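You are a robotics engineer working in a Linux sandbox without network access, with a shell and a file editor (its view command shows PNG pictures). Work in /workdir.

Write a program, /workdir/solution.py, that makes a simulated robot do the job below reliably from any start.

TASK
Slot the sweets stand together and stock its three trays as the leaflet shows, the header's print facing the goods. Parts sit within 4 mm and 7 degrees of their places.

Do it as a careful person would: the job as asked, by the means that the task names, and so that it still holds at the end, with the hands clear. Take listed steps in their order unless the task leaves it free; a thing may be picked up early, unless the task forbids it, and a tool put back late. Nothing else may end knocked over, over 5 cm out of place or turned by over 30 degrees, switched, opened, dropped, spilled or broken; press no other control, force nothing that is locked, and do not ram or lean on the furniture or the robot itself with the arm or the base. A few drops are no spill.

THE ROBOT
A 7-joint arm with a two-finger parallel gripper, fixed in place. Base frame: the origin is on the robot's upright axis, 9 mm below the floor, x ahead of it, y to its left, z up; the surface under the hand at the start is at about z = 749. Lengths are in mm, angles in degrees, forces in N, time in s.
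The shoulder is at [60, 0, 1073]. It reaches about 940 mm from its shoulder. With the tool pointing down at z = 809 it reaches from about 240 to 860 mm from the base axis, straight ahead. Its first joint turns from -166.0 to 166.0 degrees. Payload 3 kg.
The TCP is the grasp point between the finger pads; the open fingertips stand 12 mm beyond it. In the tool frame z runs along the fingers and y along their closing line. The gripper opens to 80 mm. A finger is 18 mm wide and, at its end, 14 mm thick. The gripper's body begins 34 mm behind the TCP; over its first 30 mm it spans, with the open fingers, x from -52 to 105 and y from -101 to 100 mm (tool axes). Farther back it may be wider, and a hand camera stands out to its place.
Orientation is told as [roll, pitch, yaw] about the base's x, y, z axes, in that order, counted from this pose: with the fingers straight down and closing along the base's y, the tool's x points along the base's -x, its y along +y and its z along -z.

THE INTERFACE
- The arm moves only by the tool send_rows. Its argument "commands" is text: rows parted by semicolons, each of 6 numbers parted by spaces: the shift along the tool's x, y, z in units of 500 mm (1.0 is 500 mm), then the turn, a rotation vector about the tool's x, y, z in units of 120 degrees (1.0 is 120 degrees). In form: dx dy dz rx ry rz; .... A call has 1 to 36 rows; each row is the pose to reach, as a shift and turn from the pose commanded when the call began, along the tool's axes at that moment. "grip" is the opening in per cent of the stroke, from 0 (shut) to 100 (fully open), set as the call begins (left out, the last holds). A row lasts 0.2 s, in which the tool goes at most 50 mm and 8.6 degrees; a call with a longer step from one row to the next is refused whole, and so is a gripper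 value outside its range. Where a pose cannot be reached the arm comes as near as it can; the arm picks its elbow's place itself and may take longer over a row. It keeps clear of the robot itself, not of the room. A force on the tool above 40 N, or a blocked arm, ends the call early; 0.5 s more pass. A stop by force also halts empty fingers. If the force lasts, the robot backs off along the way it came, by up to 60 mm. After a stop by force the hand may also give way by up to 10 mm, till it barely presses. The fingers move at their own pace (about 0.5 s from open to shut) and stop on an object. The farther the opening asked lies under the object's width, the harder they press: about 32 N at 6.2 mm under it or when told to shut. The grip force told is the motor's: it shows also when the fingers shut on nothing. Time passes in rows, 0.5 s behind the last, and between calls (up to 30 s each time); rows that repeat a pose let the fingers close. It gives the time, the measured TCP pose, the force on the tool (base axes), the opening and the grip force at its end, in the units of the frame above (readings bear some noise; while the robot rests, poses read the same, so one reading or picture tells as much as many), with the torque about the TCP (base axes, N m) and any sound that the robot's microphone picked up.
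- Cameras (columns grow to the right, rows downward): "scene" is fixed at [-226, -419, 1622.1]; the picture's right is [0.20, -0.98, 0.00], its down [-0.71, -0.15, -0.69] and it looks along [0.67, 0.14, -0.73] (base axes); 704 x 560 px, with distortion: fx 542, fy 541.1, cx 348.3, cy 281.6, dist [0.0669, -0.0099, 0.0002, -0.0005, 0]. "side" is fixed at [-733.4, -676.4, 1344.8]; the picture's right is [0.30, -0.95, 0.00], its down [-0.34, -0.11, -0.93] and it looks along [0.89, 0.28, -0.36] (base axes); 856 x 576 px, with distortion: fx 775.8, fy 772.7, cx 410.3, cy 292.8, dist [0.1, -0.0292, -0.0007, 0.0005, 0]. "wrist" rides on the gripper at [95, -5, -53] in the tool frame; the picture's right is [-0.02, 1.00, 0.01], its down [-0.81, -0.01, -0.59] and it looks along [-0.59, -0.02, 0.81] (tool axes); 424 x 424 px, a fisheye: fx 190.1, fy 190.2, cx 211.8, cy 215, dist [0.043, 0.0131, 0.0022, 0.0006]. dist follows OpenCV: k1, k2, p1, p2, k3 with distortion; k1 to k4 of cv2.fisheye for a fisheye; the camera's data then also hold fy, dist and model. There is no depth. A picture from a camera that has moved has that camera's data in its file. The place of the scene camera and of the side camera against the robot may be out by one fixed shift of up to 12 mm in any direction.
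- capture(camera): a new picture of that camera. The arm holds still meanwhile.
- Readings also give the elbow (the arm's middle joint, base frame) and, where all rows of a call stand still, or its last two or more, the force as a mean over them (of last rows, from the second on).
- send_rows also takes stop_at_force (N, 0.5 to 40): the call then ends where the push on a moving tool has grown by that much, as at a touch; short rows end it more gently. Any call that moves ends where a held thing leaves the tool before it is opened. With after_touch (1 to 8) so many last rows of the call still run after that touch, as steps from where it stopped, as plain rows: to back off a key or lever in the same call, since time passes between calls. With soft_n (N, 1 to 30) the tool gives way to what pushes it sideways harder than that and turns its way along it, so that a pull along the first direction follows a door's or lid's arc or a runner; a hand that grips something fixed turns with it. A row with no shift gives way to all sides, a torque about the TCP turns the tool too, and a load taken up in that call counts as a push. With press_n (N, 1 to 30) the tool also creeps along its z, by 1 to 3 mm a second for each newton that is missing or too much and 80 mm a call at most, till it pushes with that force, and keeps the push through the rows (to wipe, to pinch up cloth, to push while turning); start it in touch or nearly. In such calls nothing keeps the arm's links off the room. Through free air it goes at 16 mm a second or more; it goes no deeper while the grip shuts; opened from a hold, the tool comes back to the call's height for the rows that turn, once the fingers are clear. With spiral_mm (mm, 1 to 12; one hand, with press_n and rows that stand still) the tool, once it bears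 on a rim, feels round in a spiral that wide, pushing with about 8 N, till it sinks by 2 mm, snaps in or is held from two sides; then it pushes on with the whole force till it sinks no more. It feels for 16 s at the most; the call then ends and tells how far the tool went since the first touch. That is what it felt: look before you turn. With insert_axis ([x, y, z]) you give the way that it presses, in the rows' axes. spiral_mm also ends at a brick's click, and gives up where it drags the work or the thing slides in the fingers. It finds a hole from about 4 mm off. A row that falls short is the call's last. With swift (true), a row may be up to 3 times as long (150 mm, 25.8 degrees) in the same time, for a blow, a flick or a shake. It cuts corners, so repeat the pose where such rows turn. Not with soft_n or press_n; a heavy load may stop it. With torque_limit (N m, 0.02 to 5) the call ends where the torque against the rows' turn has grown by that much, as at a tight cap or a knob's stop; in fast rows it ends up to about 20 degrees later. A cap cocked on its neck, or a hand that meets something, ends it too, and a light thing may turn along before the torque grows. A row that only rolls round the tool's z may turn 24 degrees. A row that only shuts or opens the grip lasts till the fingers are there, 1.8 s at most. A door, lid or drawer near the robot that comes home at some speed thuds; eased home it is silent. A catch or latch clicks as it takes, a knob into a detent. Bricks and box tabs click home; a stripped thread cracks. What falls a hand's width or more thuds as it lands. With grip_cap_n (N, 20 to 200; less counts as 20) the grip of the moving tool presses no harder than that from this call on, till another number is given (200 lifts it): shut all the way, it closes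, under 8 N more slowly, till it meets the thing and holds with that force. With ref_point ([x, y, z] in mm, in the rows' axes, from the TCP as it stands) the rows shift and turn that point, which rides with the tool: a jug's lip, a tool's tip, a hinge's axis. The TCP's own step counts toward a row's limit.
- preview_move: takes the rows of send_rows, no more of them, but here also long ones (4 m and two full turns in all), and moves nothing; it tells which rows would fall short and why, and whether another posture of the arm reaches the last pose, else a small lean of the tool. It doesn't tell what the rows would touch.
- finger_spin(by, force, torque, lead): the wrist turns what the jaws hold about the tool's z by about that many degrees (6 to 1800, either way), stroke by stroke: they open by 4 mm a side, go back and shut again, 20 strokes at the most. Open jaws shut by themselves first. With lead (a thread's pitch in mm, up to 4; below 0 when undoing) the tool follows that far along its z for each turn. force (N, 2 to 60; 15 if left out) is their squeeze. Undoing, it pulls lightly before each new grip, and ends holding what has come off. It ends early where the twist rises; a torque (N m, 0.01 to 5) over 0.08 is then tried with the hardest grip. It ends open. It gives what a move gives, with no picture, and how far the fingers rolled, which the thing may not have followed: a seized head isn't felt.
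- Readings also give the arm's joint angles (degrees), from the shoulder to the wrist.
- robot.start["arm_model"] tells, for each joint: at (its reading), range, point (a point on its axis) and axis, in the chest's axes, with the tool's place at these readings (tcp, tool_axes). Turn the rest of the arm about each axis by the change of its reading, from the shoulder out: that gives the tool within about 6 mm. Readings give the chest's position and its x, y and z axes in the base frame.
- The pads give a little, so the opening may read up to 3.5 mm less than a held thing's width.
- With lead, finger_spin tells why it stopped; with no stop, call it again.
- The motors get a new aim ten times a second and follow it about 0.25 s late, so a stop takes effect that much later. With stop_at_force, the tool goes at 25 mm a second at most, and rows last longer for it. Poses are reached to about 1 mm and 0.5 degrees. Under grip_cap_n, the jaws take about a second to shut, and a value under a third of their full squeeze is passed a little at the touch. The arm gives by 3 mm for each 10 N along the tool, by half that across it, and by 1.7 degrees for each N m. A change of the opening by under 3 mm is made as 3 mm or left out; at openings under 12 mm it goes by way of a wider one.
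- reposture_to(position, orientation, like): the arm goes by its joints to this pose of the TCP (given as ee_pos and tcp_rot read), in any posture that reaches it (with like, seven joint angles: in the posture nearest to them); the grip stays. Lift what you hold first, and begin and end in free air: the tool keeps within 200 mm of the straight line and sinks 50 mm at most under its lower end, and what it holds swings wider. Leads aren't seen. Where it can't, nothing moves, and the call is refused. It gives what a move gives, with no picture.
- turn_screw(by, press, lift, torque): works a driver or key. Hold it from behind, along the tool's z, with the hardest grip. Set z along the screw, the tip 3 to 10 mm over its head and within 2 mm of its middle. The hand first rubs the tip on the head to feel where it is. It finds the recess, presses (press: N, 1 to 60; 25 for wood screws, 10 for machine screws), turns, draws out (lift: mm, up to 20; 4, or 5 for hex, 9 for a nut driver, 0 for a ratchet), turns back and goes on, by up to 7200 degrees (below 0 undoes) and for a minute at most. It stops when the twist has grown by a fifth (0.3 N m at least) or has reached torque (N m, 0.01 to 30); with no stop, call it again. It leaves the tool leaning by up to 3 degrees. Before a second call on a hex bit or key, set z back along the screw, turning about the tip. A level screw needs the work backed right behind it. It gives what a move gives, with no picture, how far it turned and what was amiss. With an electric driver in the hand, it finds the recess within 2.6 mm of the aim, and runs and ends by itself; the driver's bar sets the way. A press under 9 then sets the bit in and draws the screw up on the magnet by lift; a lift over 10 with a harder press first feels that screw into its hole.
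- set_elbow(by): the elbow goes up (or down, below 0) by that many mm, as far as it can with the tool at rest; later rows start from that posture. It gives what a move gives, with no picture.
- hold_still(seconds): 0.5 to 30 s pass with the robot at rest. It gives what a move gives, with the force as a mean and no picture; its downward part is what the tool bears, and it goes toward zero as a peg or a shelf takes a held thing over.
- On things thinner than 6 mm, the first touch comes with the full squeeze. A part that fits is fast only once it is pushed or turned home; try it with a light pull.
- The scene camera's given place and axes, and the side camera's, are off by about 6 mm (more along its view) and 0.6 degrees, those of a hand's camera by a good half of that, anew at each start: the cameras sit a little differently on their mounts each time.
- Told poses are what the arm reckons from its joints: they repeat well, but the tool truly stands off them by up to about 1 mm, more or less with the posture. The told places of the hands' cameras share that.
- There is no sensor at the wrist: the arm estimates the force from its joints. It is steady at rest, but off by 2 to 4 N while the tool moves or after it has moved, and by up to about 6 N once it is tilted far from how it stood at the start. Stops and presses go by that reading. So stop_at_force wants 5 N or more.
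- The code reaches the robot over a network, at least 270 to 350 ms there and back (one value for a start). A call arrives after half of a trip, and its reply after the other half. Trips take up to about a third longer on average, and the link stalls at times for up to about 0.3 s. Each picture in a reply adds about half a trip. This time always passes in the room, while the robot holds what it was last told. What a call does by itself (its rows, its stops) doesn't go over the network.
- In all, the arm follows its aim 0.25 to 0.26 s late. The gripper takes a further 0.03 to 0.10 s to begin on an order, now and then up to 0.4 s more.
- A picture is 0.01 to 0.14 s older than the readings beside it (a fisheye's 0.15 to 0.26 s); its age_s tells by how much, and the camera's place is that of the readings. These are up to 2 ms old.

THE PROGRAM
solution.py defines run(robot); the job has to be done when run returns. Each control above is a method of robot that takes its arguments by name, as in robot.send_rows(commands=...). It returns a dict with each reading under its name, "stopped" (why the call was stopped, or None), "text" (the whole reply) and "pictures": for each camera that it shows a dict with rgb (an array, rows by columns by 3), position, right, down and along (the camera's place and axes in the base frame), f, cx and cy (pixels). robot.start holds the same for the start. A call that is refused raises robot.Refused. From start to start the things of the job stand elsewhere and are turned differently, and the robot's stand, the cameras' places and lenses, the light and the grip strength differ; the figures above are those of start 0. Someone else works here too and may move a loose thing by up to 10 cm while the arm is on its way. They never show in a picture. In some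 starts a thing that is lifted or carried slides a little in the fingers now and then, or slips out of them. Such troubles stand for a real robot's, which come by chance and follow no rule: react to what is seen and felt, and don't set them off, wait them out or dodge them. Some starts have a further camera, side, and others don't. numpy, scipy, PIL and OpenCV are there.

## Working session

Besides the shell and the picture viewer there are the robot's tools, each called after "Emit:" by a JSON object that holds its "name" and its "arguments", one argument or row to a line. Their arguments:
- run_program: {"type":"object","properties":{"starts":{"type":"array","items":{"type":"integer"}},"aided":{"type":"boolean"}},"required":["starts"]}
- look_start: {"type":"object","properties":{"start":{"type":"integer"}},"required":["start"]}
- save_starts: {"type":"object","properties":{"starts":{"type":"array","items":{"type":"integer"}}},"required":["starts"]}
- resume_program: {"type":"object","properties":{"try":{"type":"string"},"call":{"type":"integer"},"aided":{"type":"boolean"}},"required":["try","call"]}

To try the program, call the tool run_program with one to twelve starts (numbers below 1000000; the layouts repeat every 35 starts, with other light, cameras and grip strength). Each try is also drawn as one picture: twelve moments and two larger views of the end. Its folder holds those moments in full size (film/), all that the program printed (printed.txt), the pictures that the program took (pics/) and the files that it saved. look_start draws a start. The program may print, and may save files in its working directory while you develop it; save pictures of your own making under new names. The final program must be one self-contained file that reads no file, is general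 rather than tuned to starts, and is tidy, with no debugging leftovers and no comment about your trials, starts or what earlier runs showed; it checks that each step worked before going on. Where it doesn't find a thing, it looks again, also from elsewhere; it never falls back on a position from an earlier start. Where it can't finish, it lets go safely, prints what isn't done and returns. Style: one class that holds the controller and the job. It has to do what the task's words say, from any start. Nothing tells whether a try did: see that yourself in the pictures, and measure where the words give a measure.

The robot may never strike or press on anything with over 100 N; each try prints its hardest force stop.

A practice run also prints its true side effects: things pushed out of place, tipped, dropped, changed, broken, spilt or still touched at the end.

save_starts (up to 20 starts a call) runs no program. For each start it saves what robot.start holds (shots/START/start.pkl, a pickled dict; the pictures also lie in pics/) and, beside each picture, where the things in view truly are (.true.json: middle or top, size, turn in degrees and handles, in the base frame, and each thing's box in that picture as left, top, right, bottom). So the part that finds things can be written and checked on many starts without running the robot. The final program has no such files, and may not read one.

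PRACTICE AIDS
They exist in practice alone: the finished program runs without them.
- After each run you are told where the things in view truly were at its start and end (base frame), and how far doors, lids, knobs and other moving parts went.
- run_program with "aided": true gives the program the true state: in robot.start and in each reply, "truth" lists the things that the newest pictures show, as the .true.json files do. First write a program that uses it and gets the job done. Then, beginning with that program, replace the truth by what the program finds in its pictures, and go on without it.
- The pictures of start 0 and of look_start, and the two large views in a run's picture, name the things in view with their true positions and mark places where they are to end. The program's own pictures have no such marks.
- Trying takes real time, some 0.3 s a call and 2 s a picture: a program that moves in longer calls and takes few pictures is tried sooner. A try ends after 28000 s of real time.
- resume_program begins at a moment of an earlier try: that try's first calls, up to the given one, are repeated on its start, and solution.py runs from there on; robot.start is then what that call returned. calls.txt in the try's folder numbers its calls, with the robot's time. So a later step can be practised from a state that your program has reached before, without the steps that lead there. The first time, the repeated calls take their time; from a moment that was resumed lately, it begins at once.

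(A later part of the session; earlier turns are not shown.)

```bash
cd /workdir && cat src/f_handle.py
```

```text
    # -------------------------------------------------------------------------------- planning

    def access(self, reliefs, pose, width, plays, drop=0.0):
        """The cheapest way to have the hand round a part at a tool pose: its cost, the fingers'
        opening and how far above the pose the hand has to stay. The hand comes from straight
        above, so its fingers have to be nearly level with each other."""
        slant = abs(pose[2, 1])
        strain = max(self.strain(pose), self.strain(shift(z=HOVER + 20) @ pose)) + 20 * slant if slant < 0.35 else np.inf
        strain += sum(15 * (norm(amount(inv(other) @ pose)) < 20) for other in self.thwarted)
        ways = [(np.inf, 0, 0)]
        for play in plays if strain < np.inf else ():
            opening = np.clip(width + play, 12.5, STROKE)
            points = self.bulk(pose, opening)
            rise = max(0, self.overlap(reliefs[0], points))
            if rise <= drop:
                tight = sum(3 * (self.overlap(relief, points) - relief.margin > rise) for relief in reliefs[1:])
                ways.append((strain + tight + rise / 2 + 16 / play, opening, rise))
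        return min(ways)

    def plan(self, part, goal, start=None):
        """The best way to hold a part both where it is and at a goal, or None. The fingertips may
        graze what a fallen part lies on."""
        how = HANDLING[part.shape]
        start = part.pose if start is None else start
        graze, drop = 2 * (not upright(start)), max(how.drop, 2 * (not upright(goal)))
        reliefs = [self.relief(margin, part) for margin in (1, 3, 7)]
        best = None
        for way in sorted(how.holds, key=lambda way: way.cost):
            bound = (best.cost if best else np.inf) - way.cost
            pose, width = self.offset(*way.place) @ way.pose, way.width * self.scale
            if bound < 3:
                break
            (taking, opening, _), first = min(
                (self.access(reliefs, start @ turn(a * Z) @ pose, width, (18, 12, 6), graze), a) for a in how.twins)
            if taking >= bound:
                continue
            (putting, release, rise), last = min(
                (self.access(reliefs, goal @ turn(a * Z) @ pose, width, (10, 5), drop), a) for a in how.twins)
            if taking + putting < bound:
                best = Record(part=part, cost=way.cost + taking + putting, hold=turn(first * Z) @ pose, width=width,
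                              twin=turn((last - first) * Z), opening=opening, release=release, rise=rise,
                              start=start, goal=goal, seat=None)
        return best

    def presses(self, reliefs, places):
        """The tool poses in which shut fingers can press on one of the places, the best first."""
        ways = [(way.cost + self.access(reliefs, shift(z=2) @ place @ way.pose, 0, [12])[0], place @ way.pose)
                for place in places for way in PRESSES]
        return [pose for cost, pose in sorted(ways, key=lambda one: one[0]) if cost < np.inf]

    # -------------------------------------------------------------------------------- handling

    def feel(self, goal):
        """Goes slowly to a pose unless the arm touches something; one stop by force may be noise."""
        arrived = self.slide(self.stepped(goal), step=5, stop_at_force=9)
        if not arrived and "blocked" not in self.reading["text"]:
            arrived = self.slide(self.stepped(goal), step=5, stop_at_force=9)
        if not arrived:
            self.thwarted.append(goal)
        return arrived

    def pick(self, plan):
        """Looks from above whether a part and its neighbours are still there, and grasps it."""
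        part = plan.part
        self.set_fingers(plan.opening)
        grasp = part.pose @ plan.hold
        high = self.overlap(self.relief(TRAVEL_MARGIN, floor=GOODS_HEIGHT), self.bulk(grasp, plan.opening))
        for height in (high, HOVER) if high > HOVER + 25 else (max(high, HOVER),):
            above = self.posed(self.within_reach(self.stance(shift(z=height) @ part.pose @ plan.hold)))
            if height < high:
                self.slide(above)
            else:
                self.travel(above)
            view = self.look()
            if (self.strays([view], part.pose[:3, 3], 160)
                    or self.fit_resting(part, [view], HANDLING[part.shape].rest) < 0.5
                    or norm((part.pose @ plan.hold - grasp)[:3, 3]) > 6):
                raise Setback(f"things have moved round the {part.name}")
        self.grasp(plan)

    def grasp(self, plan):
        part = plan.part
        if not self.feel(part.pose @ plan.hold):
            raise Setback(f"something is in the way of the {part.name}")
        self.set_fingers(0, grip_cap_n=HANDLING[part.shape].squeeze)
        print("   width", self.reading["width"], round(plan.width, 1), self.reading["finger_force"])
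        if abs(self.reading["width"] - plan.width) > min(4, plan.width / 2):
            self.set_fingers(plan.opening)
            raise Setback(f"the fingers missed the {part.name}")
        slip = amount(inv(self.tool) @ part.pose @ plan.hold) * [1, 0, 1, 0, 1, 0]
        self.held, self.grip, self.task = part, motion(slip) @ inv(plan.hold), plan
        plan.start, part.pose, part.seat = part.pose, self.tool @ self.grip, None

    def sight_held(self, view):
        """Fits the held part: close to how it was gripped, unless it has plainly slid since."""
        part = self.held
        frame = shift(*self.tool[:3, 3]) @ turn((heading(self.tool[:3, 1]) - 90) * Z)
        gripped = part.pose = self.tool @ self.grip
        firm, = self.fit([[part]], [view], (0.3, 0.25, 0.5 if part.shape is BOARD else 0.05, 0.1, 0.2, 0.1), (3, 2, 2), frame)
        best, pose = firm + HANDLING[part.shape].doubt, part.pose
        for sag, angle in [(0, a) for a in (0, 2.5, -2.5, 5, -5, 8, -8)] + [(z, 0) for z in (5, 10, 15, 20)]:
            part.pose = about(frame, shift(z=-sag) @ turn(angle * Y)) @ gripped
            quality = self.fit([[part]], [view], (0, 0.25, 4, 0.1, 4, 0.1), WIDE, frame)[0] - 0.05 * bool(sag)
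            if quality > best:
                best, pose, self.grip = quality, part.pose, inv(self.tool) @ part.pose
        part.pose = pose

    def holds_tray(self):
        return self.held is not None and self.held.name in TRAYS

    def fit_stand(self, views):
        """Fits the stand. A held tray hides most of it, so it then counts as turned only if that is plain."""
        stand = self.stand()
        if not self.showing(stand, views, 60):
            return
        if self.holds_tray():
            firm, = self.fit([stand], views, (0.4, 0.4, 0.3, 0, 0, 0), NEAR)
            poses = [part.pose for part in stand]
            free, = self.fit([stand], views, (1, 1, 0.3, 0, 0, 0.5), NEAR)
            if free < firm + 0.06:
                set_poses(stand, poses)
            found = max(firm, free) > 0.55
        else:
            found = any(self.fit([stand], views, (3, 3, 0.3, 0, 0, 1), reaches)[0] > least
                        for reaches, least in ((NEAR, 0.75), (WIDE, 0.5)))
        if not found:
            raise Setback("the stand has moved")

    def sight(self, support):
        """Sees in one picture where the held part is and where it is to go."""
        view = self.look()
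        self.sight_held(view)
        self.fit_stand([view])
        if support.shape not in (BASE, BOARD):
            self.fit([[support]], [view], HANDLING[support.shape].play, (3, 2, 2))

    def release(self, opening):
        self.held = None
        self.set_fingers(opening)
        self.slide(shift(z=HOVER) @ self.tool, step=8)

    def support(self, model, place):
        """The part of the stand that bears a part at a place on the base."""
        return min((part for part in self.stand() if part.shape is BEARERS[model]),
                   key=lambda part: norm(part.seat[:3, 3] - place))

    def entries(self, plan):
        """The held part's gates, with the parts that they lead into, and its tipped pose on the
        base. Of a tray, the end away from the camera goes first; of the header, which turns easily
        in the fingers, the end nearer to them."""
        how, seat = HANDLING[plan.part.shape], plan.seat
        lopsided = plan.part.shape is HEADER and abs(plan.hold[1, 3]) > 15
        flip = turn(180 * Z * (plan.hold[1, 3] < 0 if lopsided else plan.hold[1, 0] > 0.5))
        entries = []
        for gate in how.gates:
            point = carried(flip, gate.point) * self.scale
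            place = carried(self.offset(z=gate.rim) @ seat @ plan.twin, point)
            support = self.support(plan.part.shape, place)
            entries.append(Record(gate=gate, point=point, support=support, nudges=iter(gate.nudges),
                                  rim=carried(inv(support.seat), place)))
        return entries, seat @ plan.twin @ about(flip, turn(how.tip))

    def gap(self, entry):
        """The way from a gate's point on the held part to its rim."""
        return carried(entry.support.pose, entry.rim) - carried(self.held.pose, entry.point)

    def passed(self, entry):
        return self.gap(entry)[2] > entry.gate.depth / 2

    def enter(self, entry, tipped):
        """One try to pass a gate. The arm gives where the part meets the rim; it is then lifted again."""
        part, axes = self.held, self.base.pose[:2, :2]
        nudge = next(entry.nudges, None)
        if nudge is None:
            self.thwarted.append(self.base.pose @ self.task.seat @ self.task.twin @ self.task.hold)
            raise Setback(f"the {part.name} does not go in")
        point = carried(inv(self.tool) @ part.pose, entry.point)
        goal = self.tool if tipped is None else self.base.pose @ tipped @ inv(part.pose) @ self.tool
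        target = carried(entry.support.pose, entry.rim) + [*axes @ nudge, 2.5]
        above = self.stepped(shift(*target - carried(goal, point)) @ goal, point, (axes / entry.gate.slack).T,
                             0.01 if tipped is None else (0.5, 0.5, 0.3))
        stroke = entry.gate.depth + 2.5
        path = [about(self.base.pose, shift(*way)) @ above for way in [*entry.gate.sway, -stroke * Z]]
        arrived = self.slide(above, above, *path, step=2.1, stop_at_force=2 * entry.gate.depth)
        print("   gate", entry.gate.point[1:], nudge.round(1), self.passed(entry), (-self.gap(entry) @ self.base.pose[:3, :3]).round(1), "stop" if self.reading["stopped"] else self.reading["ft_force"][2])
        if not self.passed(entry):
            self.slide(shift(z=stroke + 1 if arrived else round(self.gap(entry)[2] + 4)) @ self.tool)

    def thread(self, plan, entries, tipped):
        """Takes the held part through its gates. The header may turn in the fingers where it meets a rim."""
        part = plan.part
        while not all(map(self.passed, entries)):
            self.sight(entries[0].support)
            entry = next((entry for entry in entries if not self.passed(entry)), entries[-1])
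            if entry in entries[2:] and norm(amount(self.grip @ plan.hold)[2:]) > 8:
                self.regrip(plan, entries)
            steady = entry in entries[1:][-1:] and norm(amount(inv(self.base.pose @ tipped) @ part.pose)[3]) < 1
            self.enter(entry, None if steady else tipped)
            if entry in entries[3:] and self.passed(entry):
                self.sight_held(self.look())

    def regrip(self, plan, entries):
        """Lets the header sink onto the posts, round which its notches are, and takes it anew."""
        part = plan.part
        sunk = shift(z=min(0, *[self.gap(entry)[2] for entry in entries])) @ part.pose
        if better := self.plan(part, self.base.pose @ plan.seat, sunk):
            self.release(plan.opening)
            part.pose, plan.hold = sunk, better.hold
            self.travel(shift(z=HOVER) @ sunk @ plan.hold)
            self.grasp(plan)
            self.sight(entries[0].support)

    def insert(self, plan):
        """Takes the held part to its seat, through one gate after the other, and lets go."""
        part, seat = plan.part, plan.seat
        entries, tipped = self.entries(plan)
        rim = entries[0].gate.rim * self.scale + 2.1 * norm(HANDLING[part.shape].tip)

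        def over(height):
            return shift(z=height) @ self.base.pose @ tipped @ inv(part.pose) @ self.tool

        ahead = about(self.base.pose, shift(0 if part.name in GOODS else -8))
        points = carried(self.sized(ahead @ self.base.pose @ tipped), skin(part.shape.boxes, 4))
        high = max(rim + 8, self.overlap(self.relief(6, part), points)) + 12
        self.travel(ahead @ over(high))
        self.sight(entries[0].support)
        self.slide(self.stepped(over(high)))
        if not self.feel(over(rim + 4)):
            raise Setback(f"something is in the place of the {part.name}")
        self.thread(plan, entries, tipped)

        level = self.base.pose @ seat @ plan.twin
        level[:2, 3] = part.pose[:2, 3]
        height = plan.rise + 2 if plan.rise else -1.5 if part.name in GOODS else -3
        for force in (10, 22):
            goal = shift(z=height) @ level @ inv(part.pose) @ self.tool
            if len(entries) == 1:
                goal = shift(z=round((goal - self.tool)[2, 3])) @ self.tool
            if (self.slide(self.stepped(goal, (inv(self.tool) @ part.pose)[:3, 3]), step=2, stop_at_force=force)
                    or (part.pose - level)[2, 3] < plan.rise + 1):
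                break
        print("   off", amount(about(inv(self.base.pose @ seat), part.pose @ inv(self.base.pose @ seat @ plan.twin))).round(1), self.reading["ft_force"])
        if (part.pose - level)[2, 3] > max(height + 1.5, 3):
            self.sight_held(self.look())
            ends = carried(self.sized(part.pose), part.shape.size * [[0.5, 0.5, 0], [-0.5, -0.5, 0]])
            low, high = np.sort(ends[:, 2] - level[2, 3]) / (entries[-1].gate.rim * self.scale)
            print("   ends", (ends[:, 2] - level[2, 3]).round(1))
            if low > 0.5 if part.shape is BOARD else high > 0.75:
                raise Setback(f"the {part.name} has caught on the rim")
        self.release(plan.release)
        part.pose, part.seat = level @ inv(plan.twin), seat
        if part.shape is BOARD:
            self.press_home(part)
        if part.name in GOODS and self.open_steps():
            self.check_seats([part], [self.look()])
            if part.seat is seat:
                return
            part.pose, part.seat = self.base.pose @ seat, seat
        self.inspect()
        self.straighten()
        if part.seat is None:
            raise Setback(f"the {part.name} does not sit right")

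    def press_home(self, board):
        """Presses with shut fingers on a board's front tab, which the tight slot holds back."""
        reliefs = [self.relief(margin) for margin in (1, 7, 14)]
        for pose in self.presses(reliefs, [board.pose @ self.offset(-68, 0, 40)])[:1]:
            self.travel(shift(z=30) @ pose)
< truncated lines 270-317 >
...abs(lean) > 1.8:
                print("   leant", round(lean, 1))
                self.pick(plan)
                part.seat = seat
                self.slide(self.stepped(about(self.base.pose, shift(y=-lean)) @ self.tool), step=1, stop_at_force=15)
                self.release(plan.opening)
                part.pose = self.base.pose @ seat
                self.inspect()

    def set_down(self, plan):
        """Puts the held part on the table."""
        def over(height):
            return shift(z=plan.rise + height) @ plan.goal @ plan.twin @ inv(self.held.pose) @ self.tool

        self.travel(over(20))
        self.sight_held(self.look())
        self.slide(over(15), over(-3), step=2, stop_at_force=8)
        self.release(plan.release)
        plan.part.pose = plan.goal @ plan.twin

    def distance(self, places, parts, behind=False):
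        """How far places on the table are from parts and, if asked, from what lies behind them for the arm."""
        ground = np.vstack([carried(self.sized(p.pose), skin(p.shape.boxes, 15)) - self.shoulder for p in parts])[:, :2]
        if behind:
            ground = np.vstack([factor * ground for factor in np.linspace(1, 1.6, 7)])
        return cKDTree(ground).query(places - self.shoulder[:2])[0]

    def room(self, places, part):
        """How much room a part would have at places on the table. The hand needs more of it at and
        behind the stand and the leaflet."""
        return np.minimum(self.distance(places, [other for other in self.parts if other is not part]),
                          self.distance(places, [self.base, self.leaflet], behind=True) - 80)

    def free_spots(self, part):
        """Upright poses on the table with room round them."""
        grid = self.shoulder[:2] + [radius * turn(bearing * Z)[:2, 0]
                                    for radius in range(380, 720, 20) for bearing in range(-120, 120, 2)]
        grid = grid[self.area.find_simplex(grid) >= 0]
        room = self.room(grid, part).clip(None, part.shape.size.max() / 2 + 90)
        order = np.argsort(norm(grid - part.pose[:2, 3], axis=1) / 30 - room)
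        return [shift(*grid[k], self.table) @ turn(yaw * Z) for k in order[:12:4] for yaw in range(0, 180, 30)]

    def move_aside(self, part, goal=None):
        """Stands a part on a free spot, and on one from which it can be taken to its goal, if given.
        What lies so that the hand cannot stand it up is first laid down another way round."""
        spots = self.free_spots(part) if self.plan(part, part.pose) else []
        stages = [(spot, goal) for spot in spots]
        if part.name in GOODS + BOARDS and not upright(part.pose):
            fall = max((pose @ turn(a * Z) for pose, _ in falls(part.shape) for a in (0, 180)),
                       key=lambda pose: pose[2, :3] @ part.pose[2, :3])
            stages += [(spot @ turn(a * Z) @ self.scaled(fall), spot @ turn(heading(fall[:2, 1]) * Z - 90 * Z))
                       for spot in spots for a in (0, 180)]
        relief, points = self.relief(5, part), skin(part.shape.boxes, 8)
        for spot, after in stages:
            if (self.overlap(relief, carried(self.sized(spot), points)) < relief.margin + 1
                    and (after is None or self.plan(part, after, spot)) and (plan := self.plan(part, spot))):
                self.pick(plan)
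                self.set_down(plan)
                self.moved_aside.append(part)
                return True
        return False

    def draw_out(self, part):
        """Draws fallen goods that the hand cannot get round toward the open, with its fingertips on them."""
        points = carried(self.sized(part.pose), skin(part.shape.boxes, 6))
        top = shift(*points.mean(0)[:2], points[:, 2].max()) @ turn(heading(part.pose[:3, 2]) * Z)
        reliefs = [self.relief(margin, part) for margin in (1, 3, 7)]
        draws, end = [], part.shape.size[2] / 3
        for pose, angle in itertools.product(self.presses(reliefs, [top @ shift(x) for x in (0, end, -end)])[:24:3],
                                             range(0, 360, 20)):
            for length in range(10, 300, 10):
                way = shift(*length * (top @ turn(angle * Z))[:3, 0])
                if (self.overlap(reliefs[0], carried(way, points)) > 8 and length > 10
                        or self.access(reliefs[:1], way @ pose, 0, [12])[0] == np.inf
                        or self.area.find_simplex((way @ top)[:2, 3]) < 0):
                    break
                rolling = part.shape.round * abs(np.sin(np.radians(angle)))
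                draws += [(length * (0.1 + rolling), pose, way)] * (length > 20)
        if draws:
            room = self.room(np.array([(way @ top)[:2, 3] for *_, way in draws]), part).clip(None, 60)
            _, pose, way = draws[np.argmax(room - [cost for cost, *_ in draws])]
            print("   out", self.stance(pose).round(), way[:2, 3].round(), room.max().round())
            self.set_fingers(0)
            self.travel(shift(z=20) @ pose)
            self.slide(shift(z=-2) @ pose, step=2, stop_at_force=12)
            self.slide(way @ shift(z=-1.5) @ pose, step=5, stop_at_force=20)
            self.slide(shift(z=HOVER) @ self.tool, step=8)
            self.parts.remove(part)
            self.take_stock(self.tool[:3, 3])
        return bool(draws)

    def effort(self, group, change):
        """What it would cost to put up the stand if the rack were moved."""
        known, total = self.parts, 0
        moved = [new_part(part.name, change @ part.pose) for part in group]
        self.parts = [part for part in known if part not in group] + moved
        for name, seat in self.open_frame():
            plans = [] if name in LOOSE or total > HOPELESS else self.plans(name, seat)
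            total += 0 if name in LOOSE else plans[0].cost if plans else HOPELESS
            self.parts.remove(plans[0].part if plans else self.spare(name)[0])
            self.parts.append(new_part(name, self.base.pose @ seat, seat))
        self.parts = known
        return total

    def draw_rack(self):
        """Draws the rack by one of its parts, if a part in it is hard to reach. It stays near its place."""
        group = self.group_of(self.rack)
        centre = shift(*self.rack_place[:3, 3])
        inward = heading(self.shoulder - centre[:3, 3])
        plans = [plan for part in group[1:] if (plan := self.plan(part, part.pose))]
        bound, best = self.effort(group, np.eye(4)) - 22, None
        print("   effort", round(bound + 22))
        for (pull, aside), angle in itertools.product(
                [(0, 0), (20, 0), (38, 0), (38, 45), (38, -45)], (0, -11, 11, -22, 22)):
            change = (shift(*pull * turn((inward + aside) * Z)[:3, 0]) @ about(centre, turn(angle * Z))
                      @ self.rack_place @ inv(self.rack.pose))
            cost = pull / 8 + abs(angle) / 4
            if plans and cost + 20 < bound and not any(
                    self.clash(new_part(part.name, change @ part.pose), other, -8)
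                    for part in group for other in self.parts if other not in group):
                cost += self.effort(group, change)
                if cost < bound:
                    bound, best = cost, change
        if best is not None:
            print("   draw", amount(inv(centre) @ best @ centre).round(), round(bound))
            plan = min(plans, key=lambda plan: plan.cost)
            self.pick(plan)
            poses = [best @ part.pose for part in group]
            self.feel(shift(z=2) @ best @ self.tool)
            self.release(plan.opening)
            set_poses(group, poses)
            self.take_stock(self.rack.pose[:3, 3])
        return best is not None

    # --------------------------------------------------------------------------------- the job

    def list_steps(self):
        """The leaflet's steps; each has the names and seats of the parts that it adds."""
        self.steps = [[("side board", self.offset(0, y, SLOT_FLOOR)) for y in SIDES[::-1]]]
        self.steps += [[(tier.tray, self.offset(tier.x, 0, SLOT_FLOOR + tier.z))] for tier in TIERS]
        self.steps += [[("header", self.offset(POST, 0, SLOT_FLOOR + 130))]]
        self.steps += [[(name, self.offset(tier.x, y, SLOT_FLOOR + tier.z + POCKET_FLOOR))
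                        for name, y in zip(stock, tier.pockets)] for tier, stock in zip(TIERS, self.stock)]

    def open_steps(self):
        steps = [[(name, seat) for name, seat in step if not any(part.seat is seat for part in self.parts)]
                 for step in self.steps]
        return [step for step in steps if step]

    def open_frame(self):
        """The open seats of the stand's own parts."""
        return [(name, seat) for step in self.open_steps() for name, seat in step if name not in GOODS]

    def spare(self, name):
        return [part for part in self.parts if part.name == name and part.seat is None]

    def plans(self, name, seat):
        """The ways to fill a seat, the best first. No other goods may lie over it."""
        over = new_part(name, shift(z=20) @ self.base.pose @ seat)
        covering = {part for other in set(GOODS) for part in self.spare(other) if self.clash(part, over, 2)}
        plans = [plan for part in self.spare(name) if covering <= {part} and (plan := self.plan(part, self.base.pose @ seat))]
        return sorted(plans, key=lambda plan: plan.cost)

    def clear_surroundings(self):
        """Moves those goods away that would be behind the header, or else hard to get at, once the stand is up."""
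        coming = [new_part(name, self.base.pose @ seat) for name, seat in self.open_frame()]
        for part in [part for part in self.parts if coming and part.name in GOODS]:
            if part not in self.moved_aside and norm((part.pose - self.base.pose)[:2, 3]) < 400:
                known, self.parts = self.parts, [self.leaflet, *self.stand(), *coming]
                plan = self.plan(part, part.pose)
                self.parts = known
                if plan is None or plan.cost > 26 or self.distance(part.pose[:2, 3], coming[-1:], behind=True) < 55:
                    self.move_aside(part)

    def add_part(self, step):
        """Puts in one of the parts of a step, or makes it possible to. Goods that have fallen onto
        the stand are taken off first."""
        if any(self.move_aside(part) for name in set(GOODS) for part in self.spare(name)
               if self.centre(part)[2] > self.table + 50 and not upright(part.pose)):
            return
        for name, seat in step:
            for plan in self.plans(name, seat)[:1]:
                plan.seat = seat
                self.pick(plan)
                self.slide(shift(z=25) @ self.tool, step=6)
                self.insert(plan)
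                return
        for name, seat in step:
            if any(self.move_aside(part, self.base.pose @ seat) for part in self.spare(name)
                   if name != "header" and part not in self.group_of(self.rack)):
                return
        if step[0][0] not in LOOSE and self.draw_rack():
            return
        wanted = [part for name, _ in step for part in self.spare(name)]
        beside = [(norm((part.pose - other.pose)[:2, 3]) - other.shape.size[1] / 2, part)
                  for other in wanted for name in set(LOOSE) for part in self.spare(name)
                  if part not in wanted + self.moved_aside[-3:]]
        if not (any(far < 130 and self.move_aside(part) for far, part in sorted(beside, key=lambda one: one[0]))
                or any(self.draw_out(part) for part in wanted if not upright(part.pose) and part.pose[2, 3] < self.table + 40)):
            raise Setback(f"cannot get hold of the {step[0][0]}")

    def recover(self):
        """Finds things again after a setback, and puts down what the hand still holds. A tray is
        put down first, as it is in the camera's way."""
        place, part = self.tool[:3, 3], self.held
        self.slide(shift(z=25) @ self.tool, step=4)
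        if self.holds_tray():
            self.put_back()
        self.take_stock(place)
        if self.held and self.task.seat is None:
            self.set_down(self.task)
        elif part and part.name in SLOTTED:
            self.insert(self.task)
        elif part:
            self.put_back()
            self.inspect()
            self.straighten()

    def put_back(self):
        """Puts what the hand holds back where it was. Trays and goods that did not stand on the
        table go to a free spot."""
        if self.held:
            plan = self.task
            plan.goal, plan.twin, plan.release, plan.rise = plan.start, np.eye(4), plan.opening, 0
            if self.held.name in LOOSE and plan.start[2, 3] > self.table + 3:
                reliefs = [self.relief(1, self.held)]
                plan.goal = min((spot @ turn(a * Z) for spot in self.free_spots(self.held) for a in (0, 180)),
                                key=lambda spot: self.access(reliefs, spot @ plan.hold, plan.width, [10]))
            self.set_down(plan)

    def advance(self):
        """Does the next piece of the job."""
        if not self.steps:
            self.survey()
        if self.missing(SLOTTED):
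            raise Setback("cannot find the " + " and the ".join(self.missing(SLOTTED)))
        if len(self.group_of(self.rack)) == 4:
            self.draw_rack()
        self.clear_surroundings()
        self.add_part(self.open_steps()[:self.passed_over + 1][-1])

    def build(self):
        """Goes on till all is in its place. When many tries in a row have brought nothing, it passes
        on to the next tray's goods, or gives up if the stand itself is not done."""
        most, tries, work = 0, 0, self.advance
        while (self.open_steps() or not self.steps) and tries < 10:
            try:
                work()
                work = self.advance
            except (Setback, self.robot.Refused) as setback:
                print(f"Setback: {setback}")
                work = self.recover if self.steps else self.advance
            most, tries = (len(self.stand()), 0) if len(self.stand()) > most else (most, tries + 1)
            if tries == 10 and len(self.open_steps()) > self.passed_over + 1 and not self.open_frame():
                self.passed_over, tries = self.passed_over + 1, 0

    def leave(self):
        """Empties the hand and takes it clear of the work."""
        for work in (self.put_back, lambda: self.held and self.release(self.task.opening),
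                     lambda: self.travel(self.rest_pose())):
            with contextlib.suppress(Setback, self.robot.Refused):
                work()

    def run(self):
        try:
            self.build()
        finally:
            self.leave()
            left = [name for step in self.open_steps() for name, _ in step] if self.steps else ["everything"]
            print("Not done: " + ", ".join(left) if left else "The stand is built and stocked.")


def run(robot):
    SweetsStand(robot).run()
```

```bash
cd /workdir && sed -n 262,322p src/f_handle.py; cat src/d_move.py
```

```text
        if part.seat is None:
            raise Setback(f"the {part.name} does not sit right")

    def press_home(self, board):
        """Presses with shut fingers on a board's front tab, which the tight slot holds back."""
        reliefs = [self.relief(margin) for margin in (1, 7, 14)]
        for pose in self.presses(reliefs, [board.pose @ self.offset(-68, 0, 40)])[:1]:
            self.travel(shift(z=30) @ pose)
            self.set_fingers(0)
            self.slide(shift(z=-4) @ pose, step=3, stop_at_force=25)
            print("   press", self.stance(pose).round(), (self.tool - pose)[:3, 3].round(1), self.reading["ft_force"])
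            self.slide(shift(z=30) @ pose, step=3)

    def check_seats(self, parts, views):
        """Fits parts of the stand in and over their seats; those that are not in them lose their seat."""
        self.fit_stand(views)
        bearers = [BEARERS[part.shape] for part in self.stand()[1:]]
        for part in parts:
            seated = self.fit_resting(part, views, HANDLING[part.shape].play)
            if part.shape in bearers:
                continue
            fits = [(seated + 0.1, part.pose), self.fit_askew(part, views)]
            quality, part.pose = max(fits, key=lambda one: one[0])
            error = carried(inv(self.base.pose @ part.seat), part.pose[:3, 3])
            print("   sits", part.name, np.round([f[0] for f in fits], 2), error.round(1), (tilt(part.pose[:3, 2]) @ self.base.pose[:3, :3]).round(1)[:2])
            highest = abs(error[2]) + abs(part.pose[2, :2]) @ part.shape.size[:2] / 2
            if quality < 0.55 or norm(error[:2]) > 7 or highest > 3.5 + 2.5 * (part.name in GOODS) or norm(tilt(part.pose[:3, 2])) > 5:
                part.seat = None
            else:
                part.pose = fits[0][1]

    def inspect(self):
        """Looks at the stand from above each of its sides and checks all that is in it."""
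        views = []
        for y in SIDES:
            target = carried(self.sized(self.base.pose), [20, 0.8 * y, 90])
            twist = self.stance(shift(*target - self.base.pose[:3, 3]) @ self.base.pose @ FINGERS_DOWN)[5]
            views.append(self.look_from(self.vantage(target, 270, np.clip(twist, -90, 180))))
        self.fit_stand(views)
        self.fit([[self.base]], views, ON_TABLE, (3, 2, 2))
        self.check_seats(self.stand()[1:], views)
        for part in self.stand():
            if part.shape is HEADER and self.print_side(views, part) < -0.3:
                part.pose, part.seat = part.pose @ turn(180 * Z), None

    def straighten(self):
        """The boards have play in the base, so they may lean. Draws them upright: one by one while
        they are bare, and later by the header."""
        frame = self.stand()[1:]
        bare = all(part.shape is BOARD for part in frame)
        for part in 2 * [part for part in frame if bare or part.shape is HEADER]:
            seat, plan = part.seat, self.plan(part, part.pose)
            if seat is None or plan is None:
                continue
            lean = ((inv(self.base.pose) @ part.pose - seat) @ plan.hold)[1, 3]
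            if abs(lean) > 1.8:
                print("   leant", round(lean, 1))
                self.pick(plan)
                part.seat = seat
                self.slide(self.stepped(about(self.base.pose, shift(y=-lean)) @ self.tool), step=1, stop_at_force=15)
                self.release(plan.opening)

    # ---------------------------------------------------------------------------------- moving

    def stance(self, pose):
        """A tool pose as the arm sees it: radius, bearing, height, two leans and the twist."""
        way = pose[:3, 3] - self.shoulder
        local = turn(-heading(way) * Z) @ pose @ FINGERS_DOWN
        lean = tilt(local[:3, 2])
        twist = wrapped(heading((turn(-lean) @ local)[:3, 0]) - MID_TWIST) + MID_TWIST
        return np.array([norm(way[:2]), heading(way), way[2], lean[0], lean[1], twist])

    def present_stance(self):
        """The tool's stance, with the twist counted the way round that the wrist has gone."""
        stance = self.stance(self.tool)
        stance[5] -= 360 * round((stance[5] + self.reading["joint angles"][6]) / 360)
        return stance

    def posed(self, stance):
        radius, bearing, height, sideways, inward, twist = stance
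        return (shift(*self.shoulder) @ turn(bearing * Z) @ shift(radius, 0, height)
                @ turn([sideways, inward, 0]) @ turn(twist * Z) @ FINGERS_DOWN)

    def arm(self, pose):
        """Where the top of the hand, the wrist and the elbow are at a tool pose."""
        top = carried(pose, -HAND_LENGTH * Z)
        across = np.cross(pose[:3, 2], np.cross(pose[:3, 2], top - self.shoulder))
        wrist = top + WRIST_OFFSET * across / norm(across)
        way = wrist - self.shoulder
        span = norm(way)
        bend = np.arccos(np.clip((UPPER_ARM ** 2 + span ** 2 - FOREARM ** 2) / (2 * UPPER_ARM * span), -1, 1))
        up = Z - way * way[2] / span ** 2
        return top, wrist, self.shoulder + UPPER_ARM * (np.cos(bend) * way / span + np.sin(bend) * up / norm(up))

    def strain(self, pose):
        """A cost that grows as a tool pose nears the arm's limits, and is endless beyond them."""
        _, wrist, elbow = self.arm(pose)
        _, bearing, _, sideways, inward, twist = self.stance(pose)
        span = norm(wrist - self.shoulder)
        ahead, _, up = carried(turn(-bearing * Z), wrist - elbow)
        bend = np.degrees(np.arctan2(ahead, -up)) - FOREARM_KINK + inward
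        swing = np.degrees(np.arctan2(abs(sideways), max(abs(bend), 12)))
        wound = swing + abs(twist - MID_TWIST)
        slack = min(SPAN[1] - span, span - SPAN[0], bend - LEAST_BEND - 0.6 * abs(sideways),
                    TWIST - max(0, span - 600) / 6 - wound)
        if slack <= 0:
            return np.inf
        return 25 / (slack + 5) + swing / 15 + abs(twist) / 200 + max(0, wound - EASY_TWIST) / 4 + 6 * (bend < 5)

    def within_reach(self, stance):
        """The stance, moved in or out as far as it takes for the arm to span it."""
        stance = np.array(stance, float)
        for _ in range(3):
            span = norm(self.arm(self.posed(stance))[1] - self.shoulder)
            stance[0] += np.clip(span, *SPAN) - span
        return stance

    def relief(self, margin, without=None, floor=0):
        """A map of how high things stand over the table, each of them widened by a margin."""
        columns = []
        for part in self.parts:
            if part is not without:
                corners = carried(self.sized(part.pose), box_corners(part.shape.boxes))
                columns += [corners.reshape(-1, 3)] if part.shape.round else list(corners)
        heights = np.zeros((2 * ROOM, 2 * ROOM), np.float32)
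        for corners in sorted(columns, key=lambda corners: corners[:, 2].max()):
            outline = cv2.convexHull(((corners[:, :2] + ROOM) * 16).astype(np.int32))
            height = corners[:, 2].max() - self.table
            cv2.fillConvexPoly(heights, outline, height, shift=4)
            cv2.polylines(heights, [outline], True, height, 2 * margin - 1, shift=4)
        return Record(heights=heights, margin=margin, floor=floor)

    def overlap(self, relief, points):
        """How far the points have to rise to be clear of everything by the map's margin."""
        columns, rows = (points[:, :2] + ROOM + 0.5).astype(int).clip(0, 2 * ROOM - 1).T
        return (relief.heights[rows, columns].clip(relief.floor) - points[:, 2]).max() + self.table + relief.margin

    def bulk(self, pose, opening):
        """Points on the hand and the forearm at a tool pose."""
        top, wrist, elbow = self.arm(pose)
        forearm, left = np.linspace(wrist, elbow, 9)[:5], np.cross(Z, wrist - self.shoulder)
        links = np.vstack([top, forearm, forearm + FOREARM_BULGE * left / norm(left)])
        return np.vstack([carried(pose, hand_skin(round(opening))), (links[:, None] + LINK).reshape(-1, 3)])

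    def stepped(self, goal, point=(0, 0, 0), weights=np.eye(2), give=0.3):
        """The motors go by whole millimetres along the base's axes and by TURN_STEP about them.
        Gives the pose on that grid which takes a point of the tool nearest to where the goal has it."""
        angles = amount(goal @ inv(self.tool))[3:]
        options = []
        for turns in itertools.product((-1, 0, 1), repeat=3):
            turned = ((angles / TURN_STEP).round() + turns) * TURN_STEP
            pose = about(shift(*self.tool[:3, 3]), turn(turned)) @ self.tool
            way = carried(goal, point) - carried(pose, point)
            for steps in way.round() + list(itertools.product((-1, 0, 1), (-1, 0, 1), [0])):
                options.append((norm(np.r_[weights @ (steps - way)[:2], (turned - angles) / give]), shift(*steps) @ pose))
        return min(options, key=lambda option: option[0])[1]

    def note(self, reading):
        """Takes in what the robot tells after a move."""
        self.reading = reading
        self.note_tool(told_pose(reading))
        if self.held and (reading["width"] < 1.5 or "left the tool" in reading["text"]):
            part, self.held = self.held, None
            self.parts.remove(part)
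            raise Setback(f"the {part.name} slipped out")

    def send(self, poses, **options):
        """Takes the tool through the poses. Tells whether it got to the end."""
        for first in range(0, len(poses), 30):
            rows = [amount(inv(self.tool) @ pose) / ROW_UNITS for pose in poses[first:first + 30]]
            self.note(self.robot.send_rows(
                commands="; ".join(" ".join(f"{v:.6f}" for v in row) for row in rows), **options))
            if self.reading["stopped"] or "out of reach" in self.reading["text"]:
                return False
        return True

    def slide(self, *goals, step=20, **options):
        """Takes the tool to the goals in straight lines."""
        poses = [self.tool]
        for goal in goals:
            start = poses[-1]
            way = amount(inv(start) @ goal)
            count = int(max(norm(way[:3]) / step, norm(way[3:]) / min(step, 7.5))) + 1
            poses += [start @ motion(way * (k + 1) / count) for k in range(count)]
        return self.send(poses[1:] + poses[-1:], **options)

    def set_fingers(self, opening, **options):
        self.send([self.tool] * 5, grip=min(100.0, 100 * opening / STROKE), **options)

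    def route(self, goal):
        """Poses straight up and over everything in the way, and those slowly down to a goal.
        It stays above the ceiling, the height of those things that may be anywhere."""
        relief = self.relief(TRAVEL_MARGIN, self.held, self.ceiling)
        load = np.zeros((0, 3))
        if self.held:
            load = carried(inv(self.tool) @ self.sized(self.held.pose), skin(self.held.shape.boxes, 8))
        start, end = self.present_stance(), self.stance(goal)
        way = end - start
        length = norm([way[0], np.radians(way[1]) * max(start[0], end[0]), way[2]])
        path = np.linspace(start, end, int(max(length / 30, (abs(way[1] + way[5]) + norm(way[3:5])) / 6)) + 2)
        for stance in path:
            for _ in range(2):
                stance[:] = self.within_reach(stance)
                pose = self.posed(stance)
                points = np.vstack([self.bulk(pose, self.reading["width"]), carried(pose, load)])
                stance[2] += max(0, self.overlap(relief, points))
        path[:, 2] = arch(path[:, 2])
        rise, fall = [np.linspace(low, [*low[:2], high[2], *low[3:]], int(abs(high[2] - low[2]) / step) + 2)
                      for low, high, step in ((start, path[0], 40), (end, path[-1], 12))]
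        over, down = [[self.posed(self.within_reach(stance)) for stance in stances]
                      for stances in ([*rise[1:-1], *path], fall[-2:0:-1])]
        return over, down + [goal]

    def travel(self, goal):
        """Takes the tool to a goal. The elbow drifts aside as the arm works, so it is set right at times."""
        if not self.held and abs(self.reading["joint angles"][2]) > 60:
            self.unwind()
        for _ in range(3):
            over, down = self.route(goal)
            if self.slide(*over, step=45):
                if norm(self.reading["elbow"] - self.arm(self.tool)[2]) > 90:
                    self.note(self.robot.set_elbow(by=150))
                if self.slide(*down, step=45):
                    return
            if self.reading["stopped"]:
                break
            self.unwind()
        raise Setback("the arm did not get where it should")

    def rest_pose(self, twist=0.0):
        return self.posed([500, self.stance(self.tool)[1], self.table + 480 - self.shoulder[2], 0, 0, twist])

    def unwind(self):
        """Gives the arm its plain posture back, high above the table. If the wrist is at its limits,
        the arm is raised from the shoulder."""
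        stance = self.present_stance()
        over, down = self.route(self.rest_pose(stance[5] / 2))
        self.slide(*over, *down)
        if self.tool[2, 3] < self.table + 360:
            if self.reading["stopped"]:
                raise Setback("the arm is stuck")
            raised = about(shift(*self.shoulder) @ turn(stance[1] * Z), turn(-25 * Y)) @ self.tool
            self.reposture(raised, self.reading["joint angles"])
        self.reposture(self.rest_pose(), [stance[1], 0, 0, 105, 0, 75, 0])

    def reposture(self, pose, joints):
        angles = Rotation.from_matrix((pose @ FINGERS_DOWN)[:3, :3]).as_euler("xyz", degrees=True)
        self.note(self.robot.reposture_to(position=pose[:3, 3].tolist(), orientation=angles.tolist(),
                                          like=[float(angle) for angle in joints]))

    def vantage(self, target, distance, twist=0.0, sideways=0.0, inward=0.0):
        """A free tool pose from which the hand's camera looks at a point."""
        pose = self.posed([0, heading(target - self.shoulder), 0, sideways, inward, twist])
        pose = shift(*target - carried(pose, CAMERA + distance * SIGHT)) @ pose
        relief = self.relief(2 * TRAVEL_MARGIN, self.held, self.ceiling)
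        for _ in range(2):
            pose = self.posed(self.within_reach(self.stance(pose)))
            pose = shift(z=max(0, self.overlap(relief, self.bulk(pose, STROKE)))) @ pose
        return pose

    def look_from(self, pose):
        self.travel(pose)
        return self.look()
```

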